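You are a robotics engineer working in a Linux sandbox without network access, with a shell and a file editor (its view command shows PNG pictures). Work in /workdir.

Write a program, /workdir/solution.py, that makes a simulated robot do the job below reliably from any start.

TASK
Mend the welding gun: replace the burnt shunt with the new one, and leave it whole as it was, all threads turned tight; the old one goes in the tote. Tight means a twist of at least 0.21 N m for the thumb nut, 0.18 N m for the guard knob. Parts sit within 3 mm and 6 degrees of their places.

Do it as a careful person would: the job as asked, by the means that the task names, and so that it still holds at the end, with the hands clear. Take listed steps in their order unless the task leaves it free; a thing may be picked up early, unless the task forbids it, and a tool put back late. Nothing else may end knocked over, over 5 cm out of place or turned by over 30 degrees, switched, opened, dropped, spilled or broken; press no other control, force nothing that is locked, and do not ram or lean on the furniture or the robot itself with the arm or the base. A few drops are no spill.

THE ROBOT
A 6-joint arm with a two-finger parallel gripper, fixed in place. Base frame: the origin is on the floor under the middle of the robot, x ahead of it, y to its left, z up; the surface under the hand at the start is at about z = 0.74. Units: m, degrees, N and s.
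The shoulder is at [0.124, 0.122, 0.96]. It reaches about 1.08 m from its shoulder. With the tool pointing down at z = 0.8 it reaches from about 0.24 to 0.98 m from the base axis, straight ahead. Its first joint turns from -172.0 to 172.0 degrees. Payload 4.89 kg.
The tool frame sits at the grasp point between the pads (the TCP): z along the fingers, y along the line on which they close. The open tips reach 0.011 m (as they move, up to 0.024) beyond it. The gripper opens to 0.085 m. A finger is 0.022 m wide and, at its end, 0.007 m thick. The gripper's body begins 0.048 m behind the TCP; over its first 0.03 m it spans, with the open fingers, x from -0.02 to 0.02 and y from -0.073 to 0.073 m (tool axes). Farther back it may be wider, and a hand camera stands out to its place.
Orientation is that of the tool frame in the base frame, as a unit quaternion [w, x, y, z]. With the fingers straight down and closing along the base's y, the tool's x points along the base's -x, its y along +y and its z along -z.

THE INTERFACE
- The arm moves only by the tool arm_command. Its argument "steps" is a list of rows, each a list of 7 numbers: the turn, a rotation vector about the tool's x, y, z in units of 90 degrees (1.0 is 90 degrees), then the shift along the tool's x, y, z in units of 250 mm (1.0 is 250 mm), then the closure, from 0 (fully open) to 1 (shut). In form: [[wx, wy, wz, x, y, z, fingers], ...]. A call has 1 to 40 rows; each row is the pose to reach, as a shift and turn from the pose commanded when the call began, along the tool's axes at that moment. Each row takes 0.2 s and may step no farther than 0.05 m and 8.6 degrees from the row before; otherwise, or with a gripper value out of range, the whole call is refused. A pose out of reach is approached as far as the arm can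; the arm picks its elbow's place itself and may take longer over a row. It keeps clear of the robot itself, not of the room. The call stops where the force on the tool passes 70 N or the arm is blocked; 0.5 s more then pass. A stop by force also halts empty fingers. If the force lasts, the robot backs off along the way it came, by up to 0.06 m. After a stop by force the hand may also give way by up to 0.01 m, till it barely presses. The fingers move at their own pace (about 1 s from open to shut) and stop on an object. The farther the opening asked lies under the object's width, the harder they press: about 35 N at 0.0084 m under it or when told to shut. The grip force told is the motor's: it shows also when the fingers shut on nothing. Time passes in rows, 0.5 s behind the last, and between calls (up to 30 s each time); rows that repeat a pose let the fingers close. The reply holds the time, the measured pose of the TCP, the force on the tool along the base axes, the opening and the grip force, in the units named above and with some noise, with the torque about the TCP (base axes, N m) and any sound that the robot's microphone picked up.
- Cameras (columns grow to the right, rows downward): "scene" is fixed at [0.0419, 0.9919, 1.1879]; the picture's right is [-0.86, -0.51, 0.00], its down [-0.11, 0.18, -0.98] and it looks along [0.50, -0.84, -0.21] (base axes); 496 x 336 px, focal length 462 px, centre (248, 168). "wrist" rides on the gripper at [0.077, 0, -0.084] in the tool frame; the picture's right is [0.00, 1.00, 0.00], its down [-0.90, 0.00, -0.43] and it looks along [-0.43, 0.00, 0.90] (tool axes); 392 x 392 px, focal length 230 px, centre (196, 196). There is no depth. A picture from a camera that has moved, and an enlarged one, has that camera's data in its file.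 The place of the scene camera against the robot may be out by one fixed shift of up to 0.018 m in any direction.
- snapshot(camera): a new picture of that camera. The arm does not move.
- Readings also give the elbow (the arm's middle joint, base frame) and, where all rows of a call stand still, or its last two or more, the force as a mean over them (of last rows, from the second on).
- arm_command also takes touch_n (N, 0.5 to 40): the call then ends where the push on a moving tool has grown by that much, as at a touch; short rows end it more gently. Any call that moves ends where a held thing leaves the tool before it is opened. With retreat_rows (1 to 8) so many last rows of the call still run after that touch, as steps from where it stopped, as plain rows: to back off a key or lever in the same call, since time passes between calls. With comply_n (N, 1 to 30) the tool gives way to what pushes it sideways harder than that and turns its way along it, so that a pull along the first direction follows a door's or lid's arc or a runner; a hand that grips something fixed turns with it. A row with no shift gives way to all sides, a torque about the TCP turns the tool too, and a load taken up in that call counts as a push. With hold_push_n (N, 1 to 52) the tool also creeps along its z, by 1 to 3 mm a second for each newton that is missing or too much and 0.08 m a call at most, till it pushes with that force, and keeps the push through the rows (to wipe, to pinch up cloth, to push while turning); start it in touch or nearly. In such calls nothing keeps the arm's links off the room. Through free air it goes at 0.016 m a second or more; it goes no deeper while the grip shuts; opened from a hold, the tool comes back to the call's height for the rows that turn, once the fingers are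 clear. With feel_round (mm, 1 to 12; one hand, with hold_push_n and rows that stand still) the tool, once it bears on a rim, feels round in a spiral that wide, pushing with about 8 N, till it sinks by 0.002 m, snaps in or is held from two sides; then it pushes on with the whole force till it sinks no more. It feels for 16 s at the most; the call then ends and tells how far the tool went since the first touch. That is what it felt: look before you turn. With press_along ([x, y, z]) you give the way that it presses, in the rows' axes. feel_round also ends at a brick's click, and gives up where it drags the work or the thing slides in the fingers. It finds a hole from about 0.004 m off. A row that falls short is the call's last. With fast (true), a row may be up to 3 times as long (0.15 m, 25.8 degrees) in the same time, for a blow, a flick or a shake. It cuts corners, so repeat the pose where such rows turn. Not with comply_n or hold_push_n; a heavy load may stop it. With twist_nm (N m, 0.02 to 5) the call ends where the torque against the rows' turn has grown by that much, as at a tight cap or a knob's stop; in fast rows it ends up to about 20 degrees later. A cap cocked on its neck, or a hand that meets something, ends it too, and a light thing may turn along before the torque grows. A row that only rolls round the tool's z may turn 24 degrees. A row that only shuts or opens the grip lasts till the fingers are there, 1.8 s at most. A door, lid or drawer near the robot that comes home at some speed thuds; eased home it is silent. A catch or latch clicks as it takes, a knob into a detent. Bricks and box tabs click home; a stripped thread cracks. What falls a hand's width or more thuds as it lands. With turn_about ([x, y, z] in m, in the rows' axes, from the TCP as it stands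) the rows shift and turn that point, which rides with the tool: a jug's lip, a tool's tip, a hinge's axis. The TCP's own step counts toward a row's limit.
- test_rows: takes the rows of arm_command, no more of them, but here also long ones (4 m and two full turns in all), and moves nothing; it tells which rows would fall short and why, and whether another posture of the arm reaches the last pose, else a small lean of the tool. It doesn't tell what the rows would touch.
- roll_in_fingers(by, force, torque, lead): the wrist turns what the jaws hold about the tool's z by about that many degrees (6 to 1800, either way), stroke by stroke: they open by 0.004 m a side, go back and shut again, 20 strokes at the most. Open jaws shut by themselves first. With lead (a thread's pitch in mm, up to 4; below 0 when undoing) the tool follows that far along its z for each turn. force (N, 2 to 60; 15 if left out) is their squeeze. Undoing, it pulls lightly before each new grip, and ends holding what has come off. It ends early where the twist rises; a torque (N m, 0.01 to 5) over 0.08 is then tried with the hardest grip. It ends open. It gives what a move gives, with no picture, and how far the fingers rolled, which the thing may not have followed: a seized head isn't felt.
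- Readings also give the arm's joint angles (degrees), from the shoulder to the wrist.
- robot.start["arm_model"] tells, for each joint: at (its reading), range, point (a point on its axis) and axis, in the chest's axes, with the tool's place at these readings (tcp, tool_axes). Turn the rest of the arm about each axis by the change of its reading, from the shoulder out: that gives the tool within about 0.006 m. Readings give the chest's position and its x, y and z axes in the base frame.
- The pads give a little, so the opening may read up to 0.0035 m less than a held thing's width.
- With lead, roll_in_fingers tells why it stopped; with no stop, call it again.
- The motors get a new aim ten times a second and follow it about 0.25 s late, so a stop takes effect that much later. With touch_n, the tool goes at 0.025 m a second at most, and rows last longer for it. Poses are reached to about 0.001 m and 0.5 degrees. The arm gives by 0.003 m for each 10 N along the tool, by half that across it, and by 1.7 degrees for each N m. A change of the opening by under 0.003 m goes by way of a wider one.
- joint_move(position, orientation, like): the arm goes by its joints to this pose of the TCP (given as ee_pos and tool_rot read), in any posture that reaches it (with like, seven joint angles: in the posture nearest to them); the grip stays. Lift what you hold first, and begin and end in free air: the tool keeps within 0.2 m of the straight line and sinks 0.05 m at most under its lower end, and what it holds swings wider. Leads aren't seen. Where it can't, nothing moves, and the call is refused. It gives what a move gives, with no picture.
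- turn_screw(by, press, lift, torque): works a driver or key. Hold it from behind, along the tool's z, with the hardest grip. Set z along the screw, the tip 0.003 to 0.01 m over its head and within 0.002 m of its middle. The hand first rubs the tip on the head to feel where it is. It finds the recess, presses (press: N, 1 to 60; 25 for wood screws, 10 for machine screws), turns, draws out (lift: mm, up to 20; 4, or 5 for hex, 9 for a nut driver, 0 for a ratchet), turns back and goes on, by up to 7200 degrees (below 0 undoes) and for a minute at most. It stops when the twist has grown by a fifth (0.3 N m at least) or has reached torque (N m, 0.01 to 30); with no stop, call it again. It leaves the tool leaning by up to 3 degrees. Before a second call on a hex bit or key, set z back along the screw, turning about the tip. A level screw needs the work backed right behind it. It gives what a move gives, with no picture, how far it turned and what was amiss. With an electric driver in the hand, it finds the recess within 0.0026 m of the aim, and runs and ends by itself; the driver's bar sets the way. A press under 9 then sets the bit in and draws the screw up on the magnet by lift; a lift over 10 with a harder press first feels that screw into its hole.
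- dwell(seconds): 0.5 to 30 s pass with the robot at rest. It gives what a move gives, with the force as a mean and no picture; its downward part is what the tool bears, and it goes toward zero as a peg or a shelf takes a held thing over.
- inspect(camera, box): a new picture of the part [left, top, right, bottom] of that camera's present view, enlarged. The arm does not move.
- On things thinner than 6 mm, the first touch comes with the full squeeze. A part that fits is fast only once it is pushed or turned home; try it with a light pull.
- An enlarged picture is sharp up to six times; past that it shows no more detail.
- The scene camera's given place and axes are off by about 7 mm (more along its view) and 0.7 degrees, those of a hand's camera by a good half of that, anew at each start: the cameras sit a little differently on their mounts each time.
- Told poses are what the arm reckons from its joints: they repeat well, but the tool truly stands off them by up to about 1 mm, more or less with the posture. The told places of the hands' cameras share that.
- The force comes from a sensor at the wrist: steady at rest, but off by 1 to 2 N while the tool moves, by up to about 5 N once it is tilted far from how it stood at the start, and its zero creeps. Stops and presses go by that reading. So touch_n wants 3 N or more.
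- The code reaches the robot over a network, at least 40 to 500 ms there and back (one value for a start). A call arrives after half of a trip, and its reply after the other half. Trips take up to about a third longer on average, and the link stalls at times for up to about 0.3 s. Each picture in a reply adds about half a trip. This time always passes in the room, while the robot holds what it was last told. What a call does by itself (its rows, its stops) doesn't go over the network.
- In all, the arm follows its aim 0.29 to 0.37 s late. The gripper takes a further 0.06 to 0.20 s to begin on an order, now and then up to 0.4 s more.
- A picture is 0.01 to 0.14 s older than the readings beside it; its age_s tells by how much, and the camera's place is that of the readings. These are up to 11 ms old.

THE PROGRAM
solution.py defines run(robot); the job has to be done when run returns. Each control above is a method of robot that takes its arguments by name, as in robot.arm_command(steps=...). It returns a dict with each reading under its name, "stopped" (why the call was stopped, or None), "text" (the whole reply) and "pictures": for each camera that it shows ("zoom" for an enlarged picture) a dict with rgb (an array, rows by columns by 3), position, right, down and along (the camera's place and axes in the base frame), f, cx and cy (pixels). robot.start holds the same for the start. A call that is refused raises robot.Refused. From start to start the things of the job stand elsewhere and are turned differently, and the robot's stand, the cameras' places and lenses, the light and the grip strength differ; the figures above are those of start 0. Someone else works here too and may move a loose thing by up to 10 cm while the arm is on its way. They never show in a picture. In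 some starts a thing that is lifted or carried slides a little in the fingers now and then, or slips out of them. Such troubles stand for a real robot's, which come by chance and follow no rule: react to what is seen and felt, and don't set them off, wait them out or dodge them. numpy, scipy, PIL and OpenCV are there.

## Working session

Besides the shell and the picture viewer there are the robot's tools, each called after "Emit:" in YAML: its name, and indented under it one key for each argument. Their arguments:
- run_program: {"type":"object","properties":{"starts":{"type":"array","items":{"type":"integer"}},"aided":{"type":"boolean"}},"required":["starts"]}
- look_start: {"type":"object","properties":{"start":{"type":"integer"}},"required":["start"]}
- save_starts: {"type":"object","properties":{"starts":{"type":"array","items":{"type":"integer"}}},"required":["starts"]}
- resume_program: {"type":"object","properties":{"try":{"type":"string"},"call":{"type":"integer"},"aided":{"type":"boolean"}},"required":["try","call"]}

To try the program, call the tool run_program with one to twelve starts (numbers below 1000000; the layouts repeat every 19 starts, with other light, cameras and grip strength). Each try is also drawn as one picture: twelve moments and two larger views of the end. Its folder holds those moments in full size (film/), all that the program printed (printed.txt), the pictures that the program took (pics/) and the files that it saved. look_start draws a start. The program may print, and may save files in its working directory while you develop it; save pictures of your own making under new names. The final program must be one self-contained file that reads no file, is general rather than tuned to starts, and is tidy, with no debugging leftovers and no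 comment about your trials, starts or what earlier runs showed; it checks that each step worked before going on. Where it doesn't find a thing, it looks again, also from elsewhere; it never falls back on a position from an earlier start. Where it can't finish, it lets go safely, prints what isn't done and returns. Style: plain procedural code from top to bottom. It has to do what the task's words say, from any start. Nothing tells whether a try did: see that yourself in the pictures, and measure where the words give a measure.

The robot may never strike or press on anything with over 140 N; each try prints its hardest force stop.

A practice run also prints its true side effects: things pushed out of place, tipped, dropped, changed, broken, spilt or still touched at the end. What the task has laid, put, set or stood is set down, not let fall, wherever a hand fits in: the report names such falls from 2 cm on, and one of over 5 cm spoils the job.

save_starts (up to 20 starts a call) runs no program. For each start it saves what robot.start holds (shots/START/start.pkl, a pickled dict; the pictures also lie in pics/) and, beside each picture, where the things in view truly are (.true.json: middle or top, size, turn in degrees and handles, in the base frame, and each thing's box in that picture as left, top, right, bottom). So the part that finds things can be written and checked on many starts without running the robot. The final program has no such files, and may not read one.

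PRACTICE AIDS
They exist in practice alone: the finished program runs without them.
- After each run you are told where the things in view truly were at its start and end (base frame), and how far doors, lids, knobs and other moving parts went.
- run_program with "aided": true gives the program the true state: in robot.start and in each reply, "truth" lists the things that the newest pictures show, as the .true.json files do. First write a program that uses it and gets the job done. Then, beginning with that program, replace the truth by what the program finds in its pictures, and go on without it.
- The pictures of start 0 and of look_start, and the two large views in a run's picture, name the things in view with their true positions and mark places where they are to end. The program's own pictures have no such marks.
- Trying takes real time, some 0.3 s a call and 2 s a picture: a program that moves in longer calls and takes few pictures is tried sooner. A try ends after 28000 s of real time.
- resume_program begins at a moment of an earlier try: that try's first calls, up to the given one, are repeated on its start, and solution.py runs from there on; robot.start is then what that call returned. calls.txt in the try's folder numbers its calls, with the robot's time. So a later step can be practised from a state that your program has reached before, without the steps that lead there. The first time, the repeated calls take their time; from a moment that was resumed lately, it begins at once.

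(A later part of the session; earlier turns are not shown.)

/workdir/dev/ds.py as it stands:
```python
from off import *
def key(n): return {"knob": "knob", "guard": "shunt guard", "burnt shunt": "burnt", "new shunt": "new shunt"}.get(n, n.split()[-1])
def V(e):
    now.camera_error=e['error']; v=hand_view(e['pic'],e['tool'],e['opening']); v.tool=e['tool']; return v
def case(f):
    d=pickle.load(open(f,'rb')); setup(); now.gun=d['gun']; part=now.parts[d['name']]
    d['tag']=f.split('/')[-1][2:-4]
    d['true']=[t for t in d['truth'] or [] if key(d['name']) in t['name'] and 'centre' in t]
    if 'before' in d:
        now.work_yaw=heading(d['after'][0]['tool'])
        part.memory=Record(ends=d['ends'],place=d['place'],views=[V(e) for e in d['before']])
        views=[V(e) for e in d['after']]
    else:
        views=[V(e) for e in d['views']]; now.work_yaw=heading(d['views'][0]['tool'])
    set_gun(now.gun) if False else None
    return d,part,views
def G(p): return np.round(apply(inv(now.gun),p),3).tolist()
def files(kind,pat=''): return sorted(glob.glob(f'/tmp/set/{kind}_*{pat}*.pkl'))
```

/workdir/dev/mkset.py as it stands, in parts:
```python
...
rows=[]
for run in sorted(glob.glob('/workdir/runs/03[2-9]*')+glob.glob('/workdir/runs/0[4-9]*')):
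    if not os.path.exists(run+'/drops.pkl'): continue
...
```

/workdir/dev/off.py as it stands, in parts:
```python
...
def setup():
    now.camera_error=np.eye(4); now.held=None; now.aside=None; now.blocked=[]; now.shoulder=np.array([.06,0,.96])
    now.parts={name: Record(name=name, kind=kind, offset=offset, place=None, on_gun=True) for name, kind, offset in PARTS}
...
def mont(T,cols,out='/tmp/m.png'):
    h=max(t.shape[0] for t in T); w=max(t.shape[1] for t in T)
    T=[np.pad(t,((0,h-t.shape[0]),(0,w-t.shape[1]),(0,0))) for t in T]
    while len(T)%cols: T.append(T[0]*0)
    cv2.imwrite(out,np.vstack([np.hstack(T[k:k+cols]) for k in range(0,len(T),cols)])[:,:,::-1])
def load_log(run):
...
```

Emit:
run_program:
  starts: [100,101,103,105,106,110,111,113,114,116]
  aided: true

```text
start 100: the program ran to its end; ended at 2026 s after 999 calls; force stops 0; side effects: none; picture: runs/041_start100/film.png
truly, at the start (base frame, m): new shunt middle [0.175, 0.524, 0.761], turned -166.0 degrees; pressure washer middle [0.315, 0.527, 0.821], turned -45.0 degrees; shunt guard middle [0.361, 0.573, 0.844], turned -45.0 degrees; guard knob middle [0.397, 0.536, 0.872], turned -45.0 degrees; burnt shunt middle [0.361, 0.573, 0.831], turned -45.0 degrees
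truly, at the end (base frame, m): new shunt middle [0.175, 0.524, 0.761], turned -166.0 degrees; pressure washer middle [0.315, 0.527, 0.821], turned -45.0 degrees; shunt guard middle [0.36, 0.573, 0.844], turned -45.0 degrees; guard knob middle [0.457, 0.461, 0.766], turned 73.0 degrees; burnt shunt middle [0.361, 0.573, 0.831], turned -45.0 degrees; tote top [0.675, 0.415, 0.744], turned -18.0 degrees; leaflet middle [0.65, 0.771, 0.873], turned -47.0 degrees
DROP knob at [-0.07  -0.106  0.15 ]
Trying again: the knob was let go on purpose.
Trying again: the knob does not stand level yet.
Stopped: the knob does not stand level yet. Not done: take off the knob; take off the guard; take off the front nut; take off the rear nut; take off the front washer; take off the rear washer; lay the burnt shunt in the tote; fit the new shunt; fit the rear washer; fit the front washer; fit the rear nut; fit the front nut; fit the guard; fit the knob.

start 101: the program ran to its end; ended at 2322 s after 1115 calls; force stops 0; side effects: none; picture: runs/041_start101/film.png
truly, at the start (base frame, m): new shunt middle [0.645, 0.183, 0.761], turned -89.0 degrees; shunt guard middle [0.61, -0.05, 0.844], turned -90.0 degrees; guard knob middle [0.61, -0.102, 0.872], turned -90.0 degrees; burnt shunt middle [0.61, -0.05, 0.831], turned -90.0 degrees; tote top [0.808, -0.295, 0.744], turned -119.0 degrees
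truly, at the end (base frame, m): shunt guard middle [0.609, -0.05, 0.844], turned -90.0 degrees; guard knob middle [0.61, -0.102, 0.872], turned -119.0 degrees; burnt shunt middle [0.805, -0.294, 0.765], turned -30.0 degrees; tote top [0.808, -0.295, 0.744], turned -119.0 degrees; leaflet middle [0.868, 0.06, 0.873], turned -96.0 degrees
DROP knob at [-0.19  -0.119  0.024]
Trying again: the knob was let go on purpose.
DROP guard at [-0.025 -0.106  0.15 ]
Trying again: the guard was let go on purpose.
DROP rear nut at [0.068 0.145 0.107]
Trying again: the rear nut was let go on purpose.
Trying again: the fingers met something beside the rear nut.
DROP rear nut at [-0.019  0.156  0.15 ]
Trying again: the rear nut was let go on purpose.
DROP rear nut at [-0.124  0.209  0.15 ]
Trying again: the rear nut was let go on purpose.
Trying again: the new shunt slipped out of the fingers.
DROP front washer at [-0.171  0.002  0.107]
Trying again: the front washer was let go on purpose.

start 103: the program ran to its end; ended at 1965 s after 942 calls; force stops 0; side effects: none; picture: runs/041_start103/film.png
truly, at the start (base frame, m): new shunt middle [0.308, 0.809, 0.761], turned -101.0 degrees; shunt guard middle [0.396, 0.537, 0.844], turned -45.0 degrees; guard knob middle [0.433, 0.501, 0.872], turned -45.0 degrees; burnt shunt middle [0.396, 0.537, 0.831], turned -45.0 degrees; tote top [0.772, 0.354, 0.744], turned -74.0 degrees
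truly, at the end (base frame, m): new shunt middle [0.308, 0.809, 0.761], turned -101.0 degrees; pressure washer middle [0.35, 0.491, 0.821], turned -45.0 degrees; pressure washer middle [0.442, 0.583, 0.821], turned -45.0 degrees; shunt guard middle [0.572, 0.262, 0.756], turned -45.0 degrees; thumb nut middle [0.176, 0.489, 0.749], turned 46.0 degrees; thumb nut middle [0.378, 0.56, 0.759], turned -28.0 degrees; guard knob middle [0.373, 0.29, 0.751], turned -46.0 degrees; burnt shunt middle [0.396, 0.537, 0.831], turned -45.0 degrees; tote top [0.772, 0.354, 0.744], turned -74.0 degrees; leaflet middle [0.581, 0.808, 0.873], turned -46.0 degrees
DROP front nut at [-0.164  0.095  0.11 ]
Trying again: the front nut was let go on purpose.
DROP rear nut at [0.065 0.046 0.11 ]
Trying again: the rear nut was let go on purpose.
Trying again: the rear nut is nowhere to be seen.
Stopped: the rear nut is nowhere to be seen. Not done: take off the rear nut; take off the front washer; take off the rear washer; lay the burnt shunt in the tote; fit the new shunt; fit the rear washer; fit the front washer; fit the rear nut; fit the front nut; fit the guard; fit the knob.

start 105: the program ran to its end; ended at 2812 s after 1198 calls; force stops 0; side effects: none; picture: runs/041_start105/film.png
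truly, at the start (base frame, m): new shunt middle [0.715, -0.283, 0.761], turned 69.0 degrees; shunt guard middle [0.502, -0.502, 0.844], turned -135.0 degrees; guard knob middle [0.465, -0.539, 0.872], turned -135.0 degrees; burnt shunt middle [0.502, -0.502, 0.831], turned -135.0 degrees; tote top [0.294, -0.848, 0.744], turned -161.0 degrees
truly, at the end (base frame, m): new shunt middle [0.503, -0.502, 0.831], turned 45.0 degrees; shunt guard middle [0.503, -0.501, 0.844], turned -135.0 degrees; guard knob middle [0.465, -0.539, 0.872], turned 22.0 degrees; burnt shunt middle [0.295, -0.846, 0.765], turned -70.0 degrees; tote top [0.294, -0.848, 0.744], turned -161.0 degrees; leaflet middle [0.772, -0.701, 0.873], turned -132.0 degrees
DROP knob at [-0.189 -0.121  0.122]
Trying again: the knob was let go on purpose.
Trying again: the fingers shut to 0 mm, which is not the knob.
DROP rear nut at [0.068 0.146 0.093]
Trying again: the rear nut was let go on purpose.
DROP front washer at [-0.171 -0.     0.106]
Trying again: the front washer was let go on purpose.
Trying again: the new shunt slipped out of the fingers.
Trying again: the hand met something on its way.
Trying again: the hand met something on its way.
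DROP front nut at [-0.118 -0.103  0.106]
Trying again: the front nut was let go on purpose.
Trying again: the knob is not where it was.

start 106: the program ran to its end; ended at 1893 s after 912 calls; force stops 0; side effects: none; picture: runs/041_start106/film.png
truly, at the start (base frame, m): new shunt middle [0.095, 0.628, 0.761], turned 164.0 degrees; shunt guard middle [0.396, 0.608, 0.844], turned -45.0 degrees; guard knob middle [0.433, 0.571, 0.872], turned -45.0 degrees; burnt shunt middle [0.396, 0.608, 0.831], turned -45.0 degrees; tote top [0.716, 0.461, 0.744], turned -19.0 degrees
truly, at the end (base frame, m): new shunt middle [0.397, 0.608, 0.831], turned -45.0 degrees; shunt guard middle [0.395, 0.608, 0.844], turned -45.0 degrees; guard knob middle [0.433, 0.571, 0.872], turned -80.0 degrees; burnt shunt middle [0.718, 0.461, 0.765], turned -108.0 degrees; tote top [0.716, 0.461, 0.744], turned -19.0 degrees
DROP rear nut at [0.066 0.029 0.11 ]
Trying again: the rear nut was let go on purpose.
DROP rear nut at [0.052 0.177 0.15 ]
Trying again: the rear nut was let go on purpose.
DROP front washer at [-0.117  0.     0.107]
Trying again: the front washer was let go on purpose.

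start 110: the program ran to its end; ended at 1403 s after 713 calls; force stops 0; side effects: none; picture: runs/041_start110/film.png
truly, at the start (base frame, m): new shunt middle [0.599, 0.297, 0.761], turned 105.0 degrees; shunt guard middle [0.559, 0.559, 0.844], turned 135.0 degrees; guard knob middle [0.522, 0.595, 0.872], turned 135.0 degrees; tote top [0.296, 0.749, 0.744], turned 137.0 degrees; leaflet middle [0.274, 0.338, 0.873], turned 134.0 degrees
truly, at the end (base frame, m): new shunt middle [0.599, 0.297, 0.761], turned 105.0 degrees; shunt guard middle [0.559, 0.559, 0.844], turned 135.0 degrees; guard knob middle [0.839, 0.405, 0.751], turned 128.0 degrees; tote top [0.296, 0.749, 0.744], turned 137.0 degrees; leaflet middle [0.297, 0.35, 0.873], turned 129.0 degrees; tote middle [0.296, 0.749, 0.757], turned 137.0 degrees
DROP knob at [-0.014  0.003  0.15 ]
Trying again: the knob was let go on purpose.
Trying again: the knob does not stand level yet.
Stopped: the knob does not stand level yet. Not done: take off the knob; take off the guard; take off the front nut; take off the rear nut; take off the front washer; take off the rear washer; lay the burnt shunt in the tote; fit the new shunt; fit the rear washer; fit the front washer; fit the rear nut; fit the front nut; fit the guard; fit the knob.

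start 111: the program ran to its end; ended at 2387 s after 1147 calls; force stops 0; side effects: none; picture: runs/041_start111/film.png
truly, at the start (base frame, m): new shunt middle [0.318, 0.536, 0.761], turned -30.0 degrees; shunt guard middle [0.573, 0.502, 0.844], turned -45.0 degrees; guard knob middle [0.609, 0.466, 0.872], turned -45.0 degrees; burnt shunt middle [0.573, 0.502, 0.831], turned -45.0 degrees; tote top [0.862, 0.285, 0.744], turned -17.0 degrees
truly, at the end (base frame, m): shunt guard middle [0.572, 0.502, 0.844], turned -45.0 degrees; guard knob middle [0.609, 0.466, 0.872], turned -59.0 degrees; burnt shunt middle [0.863, 0.282, 0.765], turned 73.0 degrees; tote top [0.862, 0.285, 0.744], turned -17.0 degrees; leaflet middle [0.681, 0.769, 0.873], turned -40.0 degrees
DROP front washer at [-0.17  -0.     0.105]
Trying again: the front washer was let go on purpose.
Trying again: the rear washer slipped out of the fingers.
DROP rear washer at [0.068 0.086 0.106]
Trying again: the rear washer was let go on purpose.
DROP front washer at [-0.118 -0.     0.108]
Trying again: the front washer was let go on purpose.
Trying again: the front washer slipped out of the fingers.
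DROP guard at [-0.27  -0.259  0.151]
Trying again: the guard was let go on purpose.

start 113: the program ran to its end; ended at 1923 s after 941 calls; force stops 0; side effects: none; picture: runs/041_start113/film.png
truly, at the start (base frame, m): new shunt middle [0.694, 0.418, 0.761], turned 116.0 degrees; shunt guard middle [0.76, 0.05, 0.844], turned -90.0 degrees; guard knob middle [0.76, -0.002, 0.872], turned -90.0 degrees; burnt shunt middle [0.76, 0.05, 0.831], turned -90.0 degrees; tote top [0.951, -0.19, 0.744], turned -105.0 degrees
truly, at the end (base frame, m): new shunt middle [0.761, 0.05, 0.831], turned 90.0 degrees; shunt guard middle [0.761, 0.05, 0.844], turned -90.0 degrees; guard knob middle [0.76, -0.002, 0.872], turned -139.0 degrees; burnt shunt middle [0.951, -0.189, 0.765], turned -15.0 degrees; tote top [0.951, -0.19, 0.744], turned -105.0 degrees; leaflet middle [1.034, 0.194, 0.873], turned -92.0 degrees; tote middle [0.951, -0.19, 0.757], turned -105.0 degrees
DROP front washer at [-0.17   0.019  0.071]
Trying again: the front washer was let go on purpose.
DROP front washer at [-0.065  0.     0.107]
Trying again: the front washer was let go on purpose.
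DROP front washer at [-0.065 -0.     0.107]
Trying again: the front washer was let go on purpose.
DROP rear nut at [ 0.065 -0.001  0.108]
Trying again: the rear nut was let go on purpose.

start 114: the program ran to its end; ended at 2615 s after 1199 calls; force stops 0; side effects: none; picture: runs/041_start114/film.png
truly, at the start (base frame, m): new shunt middle [0.738, 0.238, 0.761], turned 24.0 degrees; shunt guard middle [0.61, 0.0, 0.844], turned -90.0 degrees; guard knob middle [0.61, -0.052, 0.872], turned -90.0 degrees; tote top [0.665, -0.395, 0.744], turned -85.0 degrees; leaflet middle [0.984, 0.045, 0.873], turned -89.0 degrees
truly, at the end (base frame, m): shunt guard middle [0.609, 0.0, 0.844], turned -90.0 degrees; guard knob middle [0.61, -0.052, 0.872], turned -101.0 degrees; burnt shunt middle [0.664, -0.396, 0.765], turned 6.0 degrees; tote top [0.665, -0.395, 0.744], turned -85.0 degrees
DROP front nut at [-0.19   0.12   0.091]
Trying again: the front nut was let go on purpose.
DROP new shunt at [0.038 0.126 0.15 ]
Trying again: the new shunt was let go on purpose.
Trying again: the new shunt slipped out of the fingers.
DROP rear washer at [ 0.064 -0.     0.108]
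Trying again: the rear washer was let go on purpose.
DROP front washer at [-0.17   0.001  0.106]
Trying again: the front washer was let go on purpose.
Trying again: the rear nut is not where it was.

start 116: the program ran to its end; ended at 2922 s after 1404 calls; force stops 0; side effects: wg burnt was dropped, not set down; picture: runs/041_start116/film.png
truly, at the start (base frame, m): new shunt middle [0.273, 0.724, 0.761], turned 18.0 degrees; shunt guard middle [0.467, 0.467, 0.844], turned -45.0 degrees; guard knob middle [0.503, 0.43, 0.872], turned -45.0 degrees; burnt shunt middle [0.467, 0.467, 0.831], turned -45.0 degrees; tote top [0.82, 0.239, 0.744], turned -59.0 degrees
truly, at the end (base frame, m): new shunt middle [0.467, 0.467, 0.831], turned -46.0 degrees; shunt guard middle [0.467, 0.467, 0.844], turned -45.0 degrees; guard knob middle [0.503, 0.43, 0.872], turned -49.0 degrees; burnt shunt middle [0.816, 0.238, 0.765], turned 31.0 degrees; leaflet middle [0.627, 0.736, 0.873], turned -54.0 degrees
DROP front nut at [-0.127 -0.049  0.11 ]
Trying again: the front nut was let go on purpose.
Trying again: the front nut does not stand level yet.
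Trying again: the burnt shunt slipped out of the fingers.
Trying again: the burnt shunt slipped out of the fingers.
Trying again: the burnt shunt slipped out of the fingers.
Trying again: the burnt shunt slipped out of the fingers.
DROP burnt shunt at [ 0.072 -0.408  0.14 ]
Trying again: the burnt shunt was let go on purpose.
DROP rear washer at [0.065 0.    0.107]
Trying again: the rear washer was let go on purpose.
DROP rear washer at [-0.169  0.08   0.113]
Trying again: the rear washer was let go on purpose.
DROP rear washer at [-0.17  0.08  0.15]
Trying again: the rear washer was let go on purpose.
DROP rear washer at [-0.165  0.111  0.151]
Trying again: the rear washer was let go on purpose.
```

```bash
cd /workdir; for s in 100 110 103; do echo "=== $s"; grep -v "^   #" runs/041_start$s/log.txt | grep -v "^   @\|STATE\|CAL\|HOLD" | cut -c1-190 | head -36; done
```

```text
=== 100
Done: find the gun, the tote and the new shunt.
DROP knob at [-0.07  -0.106  0.15 ]
Trying again: the knob was let go on purpose.
   POINTS knob [[-0.015, -0.144, 0.015], [-0.047, -0.077, 0.148]] TRUE [([-0.012, -0.148, 0.026], 118, 90)]
   EXAM knob @16 0.46 ([-0.011, -0.148, 0.025], [93.0, 0.0, -147.0]) from [-0.015, -0.144, 0.015]
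   EXAM knob @19 0.39 ([-0.043, -0.099, 0.159], [57.0, 0.0, 66.0]) from [-0.047, -0.077, 0.148]
   EXAM knob @22 0.41 ([0.013, -0.08, 0.116], [32.0, 0.0, -20.0]) from [-0.0, -0.052, 0.132]
   POINTS knob [[-0.121, 0.11, 0.008], [-0.012, -0.211, 0.057], [0.013, -0.243, 0.008]] TRUE [([-0.012, -0.148, 0.026], 118, 90)]
   EXAM knob @25 0.52 ([-0.094, 0.103, 0.036], [99.0, -0.0, -89.0]) from [-0.121, 0.11, 0.008]
   EXAM knob @28 0.31 ([-0.046, -0.199, 0.054], [93.0, 0.0, -1.0]) from [-0.012, -0.211, 0.057]
   EXAM knob @31 0.21 ([0.036, -0.275, 0.032], [102.0, 0.0, -63.0]) from [0.013, -0.243, 0.008]
   POINTS knob [[-0.123, 0.106, 0.015], [-0.013, -0.216, 0.05], [-0.031, -0.177, 0.106], [0.008, -0.251, 0.008]] TRUE [([-0.012, -0.148, 0.026], 118, 90)]
   EXAM knob @38 0.41 ([-0.046, -0.159, 0.066], [32.0, 0.0, 126.0]) from [-0.031, -0.177, 0.106]
   POINTS knob [[-0.043, -0.203, 0.071], [-0.124, 0.091, 0.008], [-0.014, -0.231, 0.029], [-0.071, -0.175, 0.106]] TRUE [([-0.012, -0.148, 0.026], 118, 90)]
   EXAM knob @45 0.62 ([-0.043, -0.164, 0.054], [60.0, -0.0, -179.0]) from [-0.043, -0.203, 0.071]
   LOCATE knob ([-0.043, -0.164, 0.054], [60.0, -0.0, -179.0]) TRUE [([-0.012, -0.148, 0.026], 118, 90)] t 390.1
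   FETCH knob merit -0.0106 ease -0.0031 tcp [-0.039, -0.155, 0.076] h -66 up [0.23, 0.43, -0.87] w 0.048 awk 18 stance up [-0.53, 0.0, -0.85]
   POINTS knob [[-0.012, -0.14, 0.015], [-0.048, -0.077, 0.148]] TRUE [([-0.012, -0.148, 0.026], 118, 90)]
   EXAM knob @56 0.44 ([-0.01, -0.147, 0.023], [91.0, 0.0, -149.0]) from [-0.012, -0.14, 0.015]
   EXAM knob @59 0.38 ([-0.044, -0.098, 0.159], [58.0, 0.0, 65.0]) from [-0.048, -0.077, 0.148]
   EXAM knob @62 0.42 ([0.016, -0.081, 0.111], [38.0, 0.0, 106.0]) from [-0.0, -0.052, 0.132]
   POINTS knob [[-0.122, 0.104, 0.008], [-0.012, -0.211, 0.057], [0.027, -0.229, 0.008]] TRUE [([-0.012, -0.148, 0.026], 118, 90)]
   EXAM knob @65 0.52 ([-0.093, 0.101, 0.034], [99.0, 0.0, -90.0]) from [-0.122, 0.104, 0.008]
   EXAM knob @68 0.38 ([-0.032, -0.169, 0.041], [105.0, 0.0, 178.0]) from [-0.012, -0.211, 0.057]
   EXAM knob @71 0.23 ([0.028, -0.186, 0.023], [151.0, 0.0, -103.0]) from [0.027, -0.229, 0.008]
   POINTS knob [[-0.122, 0.104, 0.015], [-0.009, -0.221, 0.043], [-0.027, -0.182, 0.099]] TRUE [([-0.012, -0.148, 0.026], 118, 90)]
   EXAM knob @78 0.22 ([-0.025, -0.186, 0.021], [150.0, -0.0, -102.0]) from [-0.009, -0.221, 0.043]
   EXAM knob @81 0.32 ([-0.007, -0.144, 0.061], [138.0, 0.0, -26.0]) from [-0.027, -0.182, 0.099]
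   POINTS knob [[-0.042, -0.203, 0.071], [-0.014, -0.231, 0.029], [-0.131, 0.091, 0.022], [-0.071, -0.174, 0.106]] TRUE [([-0.012, -0.148, 0.026], 118, 90)]
   EXAM knob @88 0.61 ([-0.043, -0.164, 0.055], [60.0, 0.0, -179.0]) from [-0.042, -0.203, 0.071]
   LOCATE knob ([-0.043, -0.164, 0.055], [60.0, 0.0, -179.0]) TRUE [([-0.012, -0.148, 0.026], 118, 90)] t 670.2
   FETCH knob merit -0.009 ease -0.0015 tcp [-0.039, -0.155, 0.076] h 114 up [-0.22, -0.43, -0.87] w 0.048 awk 18 stance up [0.53, 0.0, -0.85]
   POINTS knob [[-0.015, -0.144, 0.015], [-0.047, -0.077, 0.148], [-0.001, -0.017, 0.134]] TRUE [([-0.012, -0.148, 0.026], 118, 90)]
   EXAM knob @99 0.44 ([-0.01, -0.147, 0.023], [91.0, 0.0, -149.0]) from [-0.015, -0.144, 0.015]
   EXAM knob @102 0.35 ([-0.044, -0.098, 0.159], [58.0, 0.0, 64.0]) from [-0.047, -0.077, 0.148]
   EXAM knob @105 0.38 ([0.016, -0.045, 0.119], [80.0, 0.0, 92.0]) from [-0.001, -0.017, 0.134]
=== 110
Done: find the gun, the tote and the new shunt.
DROP knob at [-0.014  0.003  0.15 ]
Trying again: the knob was let go on purpose.
   POINTS knob [[0.008, 0.004, 0.127], [-0.003, 0.05, 0.029]] TRUE [([0.003, -0.008, 0.138], 66, 90)]
   EXAM knob @16 0.58 ([0.003, -0.001, 0.137], [78.0, -0.0, -16.0]) from [0.008, 0.004, 0.127]
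   EXAM knob @19 0.41 ([0.007, 0.025, 0.019], [95.0, 0.0, -178.0]) from [-0.003, 0.05, 0.029]
   EXAM knob @22 0.48 ([0.016, -0.05, 0.108], [95.0, 0.0, 90.0]) from [0.0, -0.052, 0.133]
   POINTS knob [] TRUE [([0.003, -0.008, 0.138], 66, 90)]
   LOCATE knob ([0.003, -0.001, 0.137], [78.0, -0.0, -16.0]) TRUE [([0.003, -0.008, 0.138], 66, 90)] t 257.5
   FETCH knob merit 0.006 ease 0.0093 tcp [-0.0, -0.011, 0.149] h 74 up [0.5, 0.0, -0.87] w 0.048 awk 21 stance up [-0.59, 0.0, -0.81]
   LIFT True calls 1 shift [0.0, 0.0]
   POINTS knob [[-0.089, 0.299, 0.008], [0.017, 0.017, 0.12]] TRUE [([-0.091, 0.3, 0.012], -8, 180)]
   EXAM knob @33 0.52 ([-0.087, 0.298, 0.01], [28.0, 0.0, -169.0]) from [-0.089, 0.299, 0.008]
   EXAM knob @37 0.51 ([0.015, 0.054, 0.109], [100.0, 0.0, 86.0]) from [0.017, 0.017, 0.12]
   EXAM knob @40 0.33 ([-0.02, -0.005, 0.168], [51.0, 0.0, -177.0]) from [0.003, -0.001, 0.137]
   POINTS knob [[-0.089, 0.299, 0.008], [0.141, 0.112, 0.008]] TRUE [([-0.091, 0.3, 0.012], -8, 180)]
   EXAM knob @43 0.47 ([0.133, 0.117, 0.01], [86.0, 0.0, -90.0]) from [0.141, 0.112, 0.008]
   POINTS knob [[-0.087, 0.302, 0.015], [0.097, 0.211, 0.008]] TRUE [([-0.091, 0.3, 0.012], -8, 180)]
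   EXAM knob @50 0.39 ([0.123, 0.182, 0.01], [116.0, 0.0, 82.0]) from [0.097, 0.211, 0.008]
   POINTS knob [[-0.089, 0.288, 0.015], [-0.018, -0.214, 0.05], [-0.068, 0.21, 0.106]] TRUE [([-0.091, 0.3, 0.012], -8, 180)]
   EXAM knob @57 0.35 ([0.013, -0.199, 0.033], [115.0, 0.0, -2.0]) from [-0.018, -0.214, 0.05]
   EXAM knob @60 0.3 ([-0.07, 0.237, 0.1], [96.0, 0.0, 5.0]) from [-0.068, 0.21, 0.106]
   POINTS knob [[-0.089, 0.302, 0.008], [0.138, 0.133, 0.029], [0.092, 0.214, 0.029]] TRUE [([-0.091, 0.3, 0.012], -8, 180)]
   LOCATE knob ([-0.087, 0.298, 0.01], [28.0, 0.0, -169.0]) TRUE [([-0.091, 0.3, 0.012], -8, 180)] t 516.3
   FETCH knob merit 0.0082 ease 0.0099 tcp [-0.085, 0.303, 0.028] h -38 up [0.0, 0.34, -0.94] w 0.048 awk 13 stance up [-0.21, 0.0, -0.98]
   LIFT True calls 2 shift [0.0, -0.0]
   POINTS knob [] TRUE [([-0.09, 0.295, 0.012], 85, 180)]
   EXAM knob @75 0.61 ([-0.091, 0.293, 0.01], [26.0, 0.0, 124.0]) from [-0.087, 0.298, 0.01]
   LOCATE knob ([-0.091, 0.293, 0.01], [26.0, 0.0, 124.0]) TRUE [([-0.09, 0.295, 0.012], 85, 180)] t 628.2
   FETCH knob merit 0.0081 ease 0.0096 tcp [-0.087, 0.296, 0.028] h 3 up [-0.24, 0.22, -0.95] w 0.048 awk 10 stance up [0.0, 0.0, -1.0]
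   LIFT True calls 2 shift [-0.0, 0.0]
Trying again: the knob does not stand level yet.
   POINTS knob [] TRUE [([-0.092, 0.299, 0.012], 22, 180)]
   EXAM knob @87 0.53 ([-0.092, 0.298, 0.012], [176.0, -0.0, -40.0]) from [-0.091, 0.293, 0.01]
   POINTS knob [[-0.09, 0.299, 0.008], [0.094, 0.214, 0.015]] TRUE [([-0.092, 0.299, 0.012], 22, 180)]
   EXAM knob @90 0.35 ([0.121, 0.186, 0.01], [31.0, -0.0, -61.0]) from [0.094, 0.214, 0.015]
=== 103
Done: find the gun, the tote and the new shunt.
Done: take off the knob.
Done: take off the guard.
DROP front nut at [-0.164  0.095  0.11 ]
Trying again: the front nut was let go on purpose.
   POINTS front nut [[-0.161, 0.193, 0.008]] TRUE [([-0.162, 0.189, 0.012], -173, 42)]
   EXAM front nut @26 1.19 ([-0.162, 0.189, 0.011], [43.0, 0.0, 98.0]) from [-0.161, 0.193, 0.008]
   LOCATE front nut ([-0.162, 0.189, 0.011], [43.0, 0.0, 98.0]) TRUE [([-0.162, 0.189, 0.012], -173, 42)] t 432.1
   FETCH front nut merit 0.006 ease 0.0083 tcp [-0.16, 0.192, 0.028] h 177 up [0.0, -0.18, -0.98] w 0.0474 awk 18 stance up [-0.53, 0.0, -0.85]
   LIFT True calls 2 shift [0.0, 0.0]
   POINTS front nut [[-0.19, 0.125, 0.008]] TRUE [([-0.19, 0.123, 0.009], 91, 0), ([0.065, -0.0, 0.095], 0, 0)]
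   EXAM front nut @37 1.2 ([-0.189, 0.123, 0.009], [0.0, 0.0, 180.0]) from [-0.19, 0.125, 0.008]
   LOCATE front nut ([-0.189, 0.123, 0.009], [0.0, 0.0, 180.0]) TRUE [([-0.19, 0.123, 0.009], 91, 0), ([0.065, -0.0, 0.095], 0, 0)] t 544.8
Done: take off the front nut.
DROP rear nut at [0.065 0.046 0.11 ]
Trying again: the rear nut was let go on purpose.
   POINTS rear nut [[0.006, 0.029, 0.008], [0.062, 0.044, 0.085], [0.07, 0.001, 0.015], [0.016, 0.089, 0.134]] TRUE [([0.003, 0.029, 0.019], 17, 180)]
   EXAM rear nut @54 0.49 ([0.003, 0.029, 0.013], [0.0, 0.0, 180.0]) from [0.006, 0.029, 0.008]
   EXAM rear nut @57 0.34 ([0.059, 0.052, 0.068], [54.0, 0.0, -6.0]) from [0.062, 0.044, 0.085]
   EXAM rear nut @60 0.37 ([0.092, 0.04, 0.027], [71.0, -0.0, -73.0]) from [0.07, 0.001, 0.015]
   EXAM rear nut @63 0.34 ([0.021, 0.096, 0.149], [100.0, 0.0, -85.0]) from [0.016, 0.089, 0.134]
   EXAM rear nut @66 0.0 ([0.067, 0.0, 0.076], [12.0, 0.0, -89.0]) from [0.065, 0.0, 0.095]
   EXAM rear nut @69 0.5 ([0.067, 0.148, 0.091], [62.0, 0.0, -12.0]) from [0.068, 0.146, 0.097]
   EXAM rear nut @72 0.52 ([0.067, 0.088, 0.089], [61.0, -0.0, -173.0]) from [0.068, 0.086, 0.097]
   POINTS rear nut [[0.145, -0.264, 0.008], [0.134, -0.232, 0.05]] TRUE []
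   EXAM rear nut @75 0.26 ([0.144, -0.295, 0.033], [111.0, 0.0, -113.0]) from [0.145, -0.264, 0.008]
   EXAM rear nut @78 0.13 ([0.138, -0.288, 0.057], [83.0, 0.0, 155.0]) from [0.134, -0.232, 0.05]
   POINTS rear nut [[0.146, -0.264, 0.008], [0.132, -0.229, 0.05]] TRUE [([0.003, 0.029, 0.019], 17, 180)]
   POINTS rear nut [[0.054, -0.201, 0.078], [0.083, -0.222, 0.043], [0.022, -0.184, 0.106], [0.033, -0.307, 0.043]] TRUE [([-0.19, 0.121, 0.009], 91, 0)]
   EXAM rear nut @89 0.27 ([0.076, -0.169, 0.081], [91.0, 0.0, -142.0]) from [0.054, -0.201, 0.078]
   EXAM rear nut @92 0.29 ([0.094, -0.176, 0.05], [82.0, 0.0, -136.0]) from [0.083, -0.222, 0.043]
   EXAM rear nut @95 0.33 ([0.042, -0.184, 0.071], [147.0, 0.0, -162.0]) from [0.022, -0.184, 0.106]
   EXAM rear nut @98 0.45 ([0.013, -0.3, 0.017], [71.0, -0.0, -81.0]) from [0.033, -0.307, 0.043]
   POINTS rear nut [[-0.086, 0.202, 0.008]] TRUE [([-0.19, 0.121, 0.009], 91, 0), ([0.003, 0.029, 0.019], 17, 180)]
   EXAM rear nut @105 0.22 ([-0.096, 0.18, 0.012], [88.0, 0.0, -88.0]) from [-0.086, 0.202, 0.008]
   POINTS rear nut [[-0.32, 0.505, 0.008]] TRUE [([-0.19, 0.121, 0.009], 91, 0), ([0.003, 0.029, 0.019], 17, 180)]
```

```bash
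cd /workdir; for s in 116 105; do echo "=== $s"; grep -v "^   #" runs/041_start$s/log.txt | grep -v "^   @\|STATE\|CAL\|HOLD" | cut -c1-170 | head -75; done
```

```text
=== 116
Done: find the gun, the tote and the new shunt.
Done: take off the knob.
Done: take off the guard.
DROP front nut at [-0.127 -0.049  0.11 ]
Trying again: the front nut was let go on purpose.
   POINTS front nut [[-0.234, -0.092, 0.008]] TRUE [([-0.233, -0.092, 0.01], -50, 180), ([0.065, 0.0, 0.096], 0, 0)]
   EXAM front nut @26 1.1 ([-0.233, -0.092, 0.009], [179.0, 0.0, 163.0]) from [-0.234, -0.092, 0.008]
   LOCATE front nut ([-0.233, -0.092, 0.009], [179.0, 0.0, 163.0]) TRUE [([-0.233, -0.092, 0.01], -50, 180), ([0.065, 0.0, 0.096], 0, 0)] t 427.9
   FETCH front nut merit -0.0133 ease 0.0083 tcp [-0.233, -0.092, 0.025] h 148 up [0.0, 0.01, -1.0] w 0.0474 awk 135 stance up [0.86, 0.14, -0.5]
   LIFT True calls 2 shift [0.0, 0.0]
   POINTS front nut [[-0.297, -0.166, 0.008]] TRUE [([-0.294, -0.167, 0.01], -82, 180)]
   EXAM front nut @37 1.1 ([-0.294, -0.167, 0.009], [180.0, 0.0, 116.0]) from [-0.297, -0.166, 0.008]
   LOCATE front nut ([-0.294, -0.167, 0.009], [180.0, 0.0, 116.0]) TRUE [([-0.294, -0.167, 0.01], -82, 180)] t 532.5
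   FETCH front nut merit -0.0076 ease 0.01 tcp [-0.29, -0.172, 0.024] h 131 up [0.87, 0.0, -0.5] w 0.0474 awk 97 stance up [-0.59, 0.0, -0.81]
   LIFT True calls 2 shift [0.001, -0.001]
   POINTS front nut [] TRUE [([-0.287, -0.18, 0.015], 60, 90)]
   EXAM front nut @48 1.09 ([-0.288, -0.18, 0.015], [90.0, 0.0, 150.0]) from [-0.294, -0.167, 0.009]
   LOCATE front nut ([-0.288, -0.18, 0.015], [90.0, 0.0, 150.0]) TRUE [([-0.287, -0.18, 0.015], 60, 90)] t 646.1
   FETCH front nut merit 0.0034 ease 0.0075 tcp [-0.282, -0.17, 0.027] h -120 up [0.71, -0.0, -0.71] w 0.0474 awk 20 stance up [-0.59, 0.0, -0.81]
   LIFT True calls 2 shift [-0.0, -0.0]
Trying again: the front nut does not stand level yet.
   POINTS front nut [[-0.298, -0.193, 0.008]] TRUE [([-0.291, -0.181, 0.01], 96, 0)]
   EXAM front nut @59 1.21 ([-0.291, -0.181, 0.009], [0.0, 0.0, 180.0]) from [-0.298, -0.193, 0.008]
   LOCATE front nut ([-0.291, -0.181, 0.009], [0.0, 0.0, 180.0]) TRUE [([-0.291, -0.181, 0.01], 96, 0)] t 765.2
Done: take off the front nut.
Done: take off the rear nut.
Done: take off the front washer.
Done: take off the rear washer.
Trying again: the burnt shunt slipped out of the fingers.
   POINTS burnt shunt [[-0.006, -0.001, 0.099]] TRUE [([0.001, 0.001, 0.092], 0, 0)]
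   SILH 0.54 ([-0.001, -0.002, 0.09], [-1.0, 0.0, 1.0])
   LOCATE burnt shunt ([-0.002, 0.0, 0.097], [0.0, 0.0, -180.0]) TRUE [([0.001, 0.001, 0.092], 0, 0)] t 1177.8
Trying again: the burnt shunt slipped out of the fingers.
   POINTS burnt shunt [[-0.006, -0.0, 0.106]] TRUE [([-0.0, -0.0, 0.092], 0, 0)]
   SILH 0.55 ([-0.001, -0.001, 0.086], [-5.0, 1.0, 1.0])
   LOCATE burnt shunt ([-0.001, -0.001, 0.097], [0.0, 0.0, -180.0]) TRUE [([-0.0, -0.0, 0.092], 0, 0)] t 1263.9
Trying again: the burnt shunt slipped out of the fingers.
   POINTS burnt shunt [[-0.006, -0.001, 0.106]] TRUE [([-0.003, 0.0, 0.104], -1, 8)]
   SILH 0.54 ([-0.002, -0.003, 0.099], [-0.0, -5.0, 0.0])
   LOCATE burnt shunt ([-0.002, -0.003, 0.099], [-0.0, -5.0, 0.0]) TRUE [([-0.003, 0.0, 0.104], -1, 8)] t 1352.8
Trying again: the burnt shunt slipped out of the fingers.
   POINTS burnt shunt [[-0.009, 0.001, 0.099]] TRUE [([-0.0, -0.0, 0.092], 0, 0)]
   SILH 0.54 ([-0.001, -0.002, 0.09], [-3.0, 0.0, -1.0])
   LOCATE burnt shunt ([-0.002, -0.001, 0.091], [0.0, 0.0, 180.0]) TRUE [([-0.0, -0.0, 0.092], 0, 0)] t 1495.2
DROP burnt shunt at [ 0.072 -0.408  0.14 ]
Trying again: the burnt shunt was let go on purpose.
   POINTS burnt shunt [[0.068, -0.408, 0.022]] TRUE [([0.071, -0.408, 0.026], 76, 0)]
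   SILH 0.74 ([0.068, -0.41, 0.024], [-8.0, 1.0, 76.0])
   LOCATE burnt shunt ([0.072, -0.409, 0.021], [0.0, 0.0, -104.0]) TRUE [([0.071, -0.408, 0.026], 76, 0)] t 1588.3
Done: lay the burnt shunt in the tote.
Done: fit the new shunt.
DROP rear washer at [0.065 0.    0.107]
Trying again: the rear washer was let go on purpose.
   POINTS rear washer [[0.067, 0.027, 0.078], [0.092, 0.051, 0.008], [0.075, -0.009, 0.008]] TRUE [([-0.169, 0.0, 0.006], -18, 0), ([0.065, 0.025, 0.08], -21, 15)]
   EXAM rear washer @160 1.11 ([0.065, 0.025, 0.079], [14.0, 0.0, -179.0]) from [0.067, 0.027, 0.078]
   LOCATE rear washer ([0.065, 0.025, 0.079], [14.0, 0.0, -179.0]) TRUE [([-0.169, 0.0, 0.006], -18, 0), ([0.065, 0.025, 0.08], -21, 15)] t 1807.4
   FETCH rear washer merit -0.0075 ease 0.0023 tcp [0.065, 0.029, 0.101] h -136 up [0.25, -0.17, -0.95] w 0.049 awk 10 stance up [0.0, 0.0, -1.0]
   LIFT True calls 1 shift [0.0, 0.0]
   POINTS rear washer [[-0.169, 0.081, 0.008]] TRUE [([-0.169, 0.0, 0.006], -18, 0), ([-0.169, 0.08, 0.006], -3, 0)]
   EXAM rear washer @171 1.16 ([-0.169, 0.08, 0.005], [0.0, 0.0, 180.0]) from [-0.169, 0.081, 0.008]
   LOCATE rear washer ([-0.169, 0.08, 0.005], [0.0, 0.0, 180.0]) TRUE [([-0.169, 0.0, 0.006], -18, 0), ([-0.169, 0.08, 0.006], -3, 0)] t 1904.0
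DROP rear washer at [-0.169  0.08   0.113]
Trying again: the rear washer was let go on purpose.
   POINTS rear washer [] TRUE [([-0.169, 0.0, 0.006], -18, 0), ([-0.17, 0.08, 0.006], -9, 0)]
   EXAM rear washer @183 1.15 ([-0.17, 0.08, 0.005], [0.0, 0.0, 180.0]) from [-0.169, 0.08, 0.005]
   LOCATE rear washer ([-0.17, 0.08, 0.005], [0.0, 0.0, 180.0]) TRUE [([-0.169, 0.0, 0.006], -18, 0), ([-0.17, 0.08, 0.006], -9, 0)] t 1987.8
DROP rear washer at [-0.17  0.08  0.15]
Trying again: the rear washer was let go on purpose.
   POINTS rear washer [[-0.162, 0.112, 0.015]] TRUE [([-0.169, 0.0, 0.006], -18, 0), ([-0.163, 0.11, 0.006], -15, 0)]
   EXAM rear washer @195 1.16 ([-0.164, 0.109, 0.005], [0.0, 0.0, 180.0]) from [-0.162, 0.112, 0.015]
   LOCATE rear washer ([-0.164, 0.109, 0.005], [0.0, 0.0, 180.0]) TRUE [([-0.169, 0.0, 0.006], -18, 0), ([-0.163, 0.11, 0.006], -15, 0)] t 2073.6
DROP rear washer at [-0.165  0.111  0.151]
Trying again: the rear washer was let go on purpose.
   POINTS rear washer [] TRUE [([-0.169, 0.0, 0.006], -18, 0), ([-0.164, 0.115, 0.006], -19, 0)]
   EXAM rear washer @207 1.16 ([-0.164, 0.114, 0.005], [0.0, 0.0, 180.0]) from [-0.163, 0.11, 0.005]
=== 105
Done: find the gun, the tote and the new shunt.
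DROP knob at [-0.189 -0.121  0.122]
Trying again: the knob was let go on purpose.
   POINTS knob [[-0.187, -0.113, 0.008], [-0.004, -0.014, 0.134], [0.035, -0.024, 0.064]] TRUE [([-0.188, -0.121, 0.011], 7, 0)]
   EXAM knob @16 0.81 ([-0.187, -0.12, 0.012], [0.0, 0.0, -180.0]) from [-0.187, -0.113, 0.008]
   LOCATE knob ([-0.187, -0.12, 0.012], [0.0, 0.0, -180.0]) TRUE [([-0.188, -0.121, 0.011], 7, 0)] t 233.7
Trying again: the fingers shut to 0 mm, which is not the knob.
   POINTS knob [[-0.21, -0.069, 0.015]] TRUE [([-0.209, -0.072, 0.011], 6, 0)]
   EXAM knob @28 0.8 ([-0.208, -0.072, 0.012], [0.0, 0.0, -180.0]) from [-0.21, -0.069, 0.015]
   LOCATE knob ([-0.208, -0.072, 0.012], [0.0, 0.0, -180.0]) TRUE [([-0.209, -0.072, 0.011], 6, 0)] t 326.2
Done: take off the knob.
Done: take off the guard.
Done: take off the front nut.
DROP rear nut at [0.068 0.146 0.093]
Trying again: the rear nut was let go on purpose.
   POINTS rear nut [[0.07, 0.149, 0.092], [0.081, 0.181, 0.043], [0.07, 0.043, 0.078], [0.077, 0.008, 0.015]] TRUE [([0.069, 0.147, 0.097], 16, 0)]
   EXAM rear nut @56 1.14 ([0.07, 0.146, 0.097], [0.0, 0.0, -180.0]) from [0.07, 0.149, 0.092]
   LOCATE rear nut ([0.07, 0.146, 0.097], [0.0, 0.0, -180.0]) TRUE [([0.069, 0.147, 0.097], 16, 0)] t 789.8
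Done: take off the rear nut.
DROP front washer at [-0.171 -0.     0.106]
Trying again: the front washer was let go on purpose.
   POINTS front washer [[-0.16, 0.002, 0.008]] TRUE [([-0.16, 0.002, 0.005], -10, 0)]
   EXAM front washer @73 1.15 ([-0.16, 0.002, 0.005], [0.0, 0.0, -180.0]) from [-0.16, 0.002, 0.008]
   LOCATE front washer ([-0.16, 0.002, 0.005], [0.0, 0.0, -180.0]) TRUE [([-0.16, 0.002, 0.005], -10, 0)] t 944.3
Done: take off the front washer.
Done: take off the rear washer.
Done: lay the burnt shunt in the tote.
Trying again: the new shunt slipped out of the fingers.
   POINTS new shunt [[-0.02, 0.3, 0.015]] TRUE [([-0.006, 0.305, 0.021], -156, 0)]
   SILH 0.77 ([-0.006, 0.304, 0.022], [1.0, 0.0, -156.0])
   LOCATE new shunt ([-0.005, 0.305, 0.022], [0.0, 0.0, -156.0]) TRUE [([-0.006, 0.305, 0.021], -156, 0)] t 1258.2
Trying again: the hand met something on its way.
Trying again: the hand met something on its way.
Done: fit the new shunt.
Done: fit the rear washer.
Done: fit the front washer.
Done: fit the rear nut.
DROP front nut at [-0.118 -0.103  0.106]
Trying again: the front nut was let go on purpose.
   POINTS front nut [[-0.259, -0.072, 0.008], [-0.188, -0.115, 0.008], [-0.206, -0.048, 0.008], [-0.188, -0.207, 0.008]] TRUE [([-0.205, -0.058, 0.009], 26, 180), ([0.064
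   EXAM front nut @153 0.32 ([-0.266, -0.077, 0.01], [22.0, 0.0, -3.0]) from [-0.259, -0.072, 0.008]
   EXAM front nut @156 0.02 ([-0.16, -0.114, 0.015], [95.0, 0.0, -81.0]) from [-0.188, -0.115, 0.008]
   EXAM front nut @159 1.12 ([-0.204, -0.057, 0.008], [179.0, 0.0, 84.0]) from [-0.206, -0.048, 0.008]
   LOCATE front nut ([-0.204, -0.057, 0.008], [179.0, 0.0, 84.0]) TRUE [([-0.205, -0.058, 0.009], 26, 180), ([0.064, 0.0, 0.095], -19, 0)] t 1963.2
   FETCH front nut merit -0.0093 ease 0.0084 tcp [-0.205, -0.051, 0.023] h -84 up [0.87, -0.02, -0.5] w 0.0474 awk 98 stance up [-0.59, 0.0, -0.81]
   LIFT True calls 2 shift [-0.0, -0.0]
   POINTS front nut [[-0.19, -0.232, 0.008]] TRUE [([-0.191, -0.239, 0.014], 90, 90), ([0.064, 0.0, 0.095], -19, 0)]
   EXAM front nut @170 1.1 ([-0.19, -0.24, 0.014], [89.0, 0.0, 179.0]) from [-0.19, -0.232, 0.008]
   LOCATE front nut ([-0.19, -0.24, 0.014], [89.0, 0.0, 179.0]) TRUE [([-0.191, -0.239, 0.014], 90, 90), ([0.064, 0.0, 0.095], -19, 0)] t 2079.6
   FETCH front nut merit 0.0047 ease 0.0087 tcp [-0.19, -0.228, 0.026] h -91 up [0.71, -0.0, -0.71] w 0.0474 awk 20 stance up [-0.59, 0.0, -0.81]
   LIFT True calls 2 shift [-0.0, 0.0]
   POINTS front nut [] TRUE [([-0.191, -0.24, 0.009], 162, 0), ([0.064, 0.0, 0.095], -19, 0)]
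   EXAM front nut @181 1.22 ([-0.19, -0.241, 0.009], [0.0, 0.0, -180.0]) from [-0.19, -0.24, 0.014]
   LOCATE front nut ([-0.19, -0.241, 0.009], [0.0, 0.0, -180.0]) TRUE [([-0.191, -0.24, 0.009], 162, 0), ([0.064, 0.0, 0.095], -19, 0)] t 2202.9
Done: fit the front nut.
Done: fit the guard.
Trying again: the knob is not where it was.
   POINTS knob [] TRUE [([-0.266, -0.079, 0.011], -150, 0)]
   EXAM knob @208 0.02 ([-0.176, -0.136, 0.027], [102.0, 0.0, -95.0]) from [-0.189, -0.12, 0.011]
   POINTS knob [[-0.261, -0.074, 0.008], [0.036, -0.194, 0.092], [0.067, -0.218, 0.05], [0.099, -0.25, 0.008]] TRUE [([-0.266, -0.079, 0.011], -150, 0)]
   EXAM knob @211 0.82 ([-0.264, -0.079, 0.011], [0.0, 0.0, -180.0]) from [-0.261, -0.074, 0.008]
   LOCATE knob ([-0.264, -0.079, 0.011], [0.0, 0.0, -180.0]) TRUE [([-0.266, -0.079, 0.011], -150, 0)] t 2604.8
Done: fit the knob.
```

```bash
cd /workdir/dev; cat mkset.py; cat t2.py | head -60; python - <<'EOF'
from off import *
setup(); T=[]
for run,idx in (('041_start100',[16,17,18,45,46,47]),('041_start110',[16,17,18,33,34,35,75,76,77,87,88,89]),('041_start103',[54,55,56,72,73,74])):
    L=load_log('/workdir/runs/'+run)
    for i in idx:
        im=cv2.resize(np.array(L[i]['pic']['rgb'],'u1'),(260,260),interpolation=cv2.INTER_AREA); cv2.putText(im,f"{run[-3:]}@{i}",(3,12),0,0.45,(0,255,0)); T.append(im)
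mont(T,6)
EOF
```

```text
# gather all drops/exams into compact per-case pickles
import os
from off import *
os.makedirs('/tmp/set',exist_ok=True)
def key(n): return {"knob": "knob", "guard": "shunt guard", "burnt shunt": "burnt", "new shunt": "new shunt"}.get(n, n.split()[-1])
def slim(e): return dict(pic=e['pic'],tool=e['tool'],opening=e['opening'],error=e['error'])
rows=[]
for run in sorted(glob.glob('/workdir/runs/03[2-9]*')+glob.glob('/workdir/runs/0[4-9]*')):
    if not os.path.exists(run+'/drops.pkl'): continue
    tag=run.split('/')[-1].replace('_start','s')
    if glob.glob(f'/tmp/set/d_{tag}_*'): continue
    try: L=load_log(run)
    except Exception as ex: print(tag,'bad',ex); continue
    D=pickle.load(open(run+'/drops.pkl','rb'))
    for k,d in enumerate(D):
        if max(d['after'])>=len(L) or 'ends' not in d: continue
        d=dict(d); d['before']=[slim(L[i]) for i in d['before']]; d['idx']=d['after']; d['after']=[slim(L[i]) for i in d['after']]
        pickle.dump(d,open(f'/tmp/set/d_{tag}_{k:02d}.pkl','wb'))
    if os.path.exists(run+'/exams.pkl'):
        for k,d in enumerate(pickle.load(open(run+'/exams.pkl','rb'))):
            if max(d['views'])>=len(L): continue
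            d=dict(d); d['idx']=d['views']; d['views']=[slim(L[i]) for i in d['views']]
            pickle.dump(d,open(f'/tmp/set/e_{tag}_{k:02d}.pkl','wb'))
    print(tag,len(L),len(D))
from ds import *
import sys,time
KIND={'knob':KNOB,'nut':NUT,'washer':WASHER,'shunt guard':GUARD,'new shunt':NEW_SHUNT,'burnt':BURNT_SHUNT,'tote':TOTE}
def known(d,part,target):
    now.parts={part.name:part}
    for i,t in enumerate(d['truth']):
        for k,kind in KIND.items():
            if k in t['name'] and t is not target:
                c=t.get('centre',t.get('top')); z=t['foot_top_z'][0] if 'foot_top_z' in t else now.gun[2,3]
                now.parts[str(i)]=Record(name=str(i),kind=kind,place=pose(c[0],c[1],z,t['yaw']+(0 if kind is TOTE else 90)),on_gun=False)
mode=sys.argv[1]; last=None; ranks=[]
import os
PART=int(os.environ.get('PART',0)); cnt=0
for f in files('d'):
    d,part,views=case(f)
    if part.kind.is_round==(mode[:3]=='big'): continue
    sig=(d['tag'][:6],d['name'],[np.round(t['centre'],2).tolist() for t in d['true']])
    if sig==last or not d['true']: continue
    last=sig
    ts=[t for t in d['true'] if not (abs(G(t['centre'])[0]-0.065)<0.004 and abs(G(t['centre'])[1])<0.004 and d['name'][:4]!='rear')]
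    if not ts: continue
    cnt+=1
    if 'PART' in os.environ and cnt%2!=PART: continue
    known(d,part,ts[0])
    maps=[change(part,o,n) for o,n in zip(part.memory.views,views)]
    if 'odd' in mode:
        if part.kind.is_round and not 0<G(ts[0]['centre'])[2]<0.018: continue
        maps=[oddity(part,v) for v in views]
    t0=time.time(); P=likely_points(part,views,maps); dt=time.time()-t0
    lim=0.02 if part.kind.is_round else 0.07
    hit=[(k,t) for k,p in enumerate(P) for t in ts if norm(p-t['centre'])<lim]
    t=hit[0][1] if hit else ts[0]
    ranks.append(hit[0][0] if hit else 9)
    extra=''
    if not part.kind.is_round:
        for p in P[:1]:
            t1=time.time()
            m,l=fit_silhouettes(part.kind,views,maps,p,range(0,360,45)); extra+=' | %.2f err %s tilt %.0f %.0fs'%(m,np.round((middle_of(part.kind,l)-t['centre'])*1e3),np.degrees(np.arccos(l[2,2])),time.time()-t1)
    print(d['tag'],d['name'],G(t['centre']),t['tilt'],'moved %.3f'%norm(d['place'][:2,3]-t['centre'][:2]),'rank',ranks[-1],'n',len(P),'%.1f'%dt,extra,flush=True)
print(sys.argv[1:],np.bincount(ranks))
```

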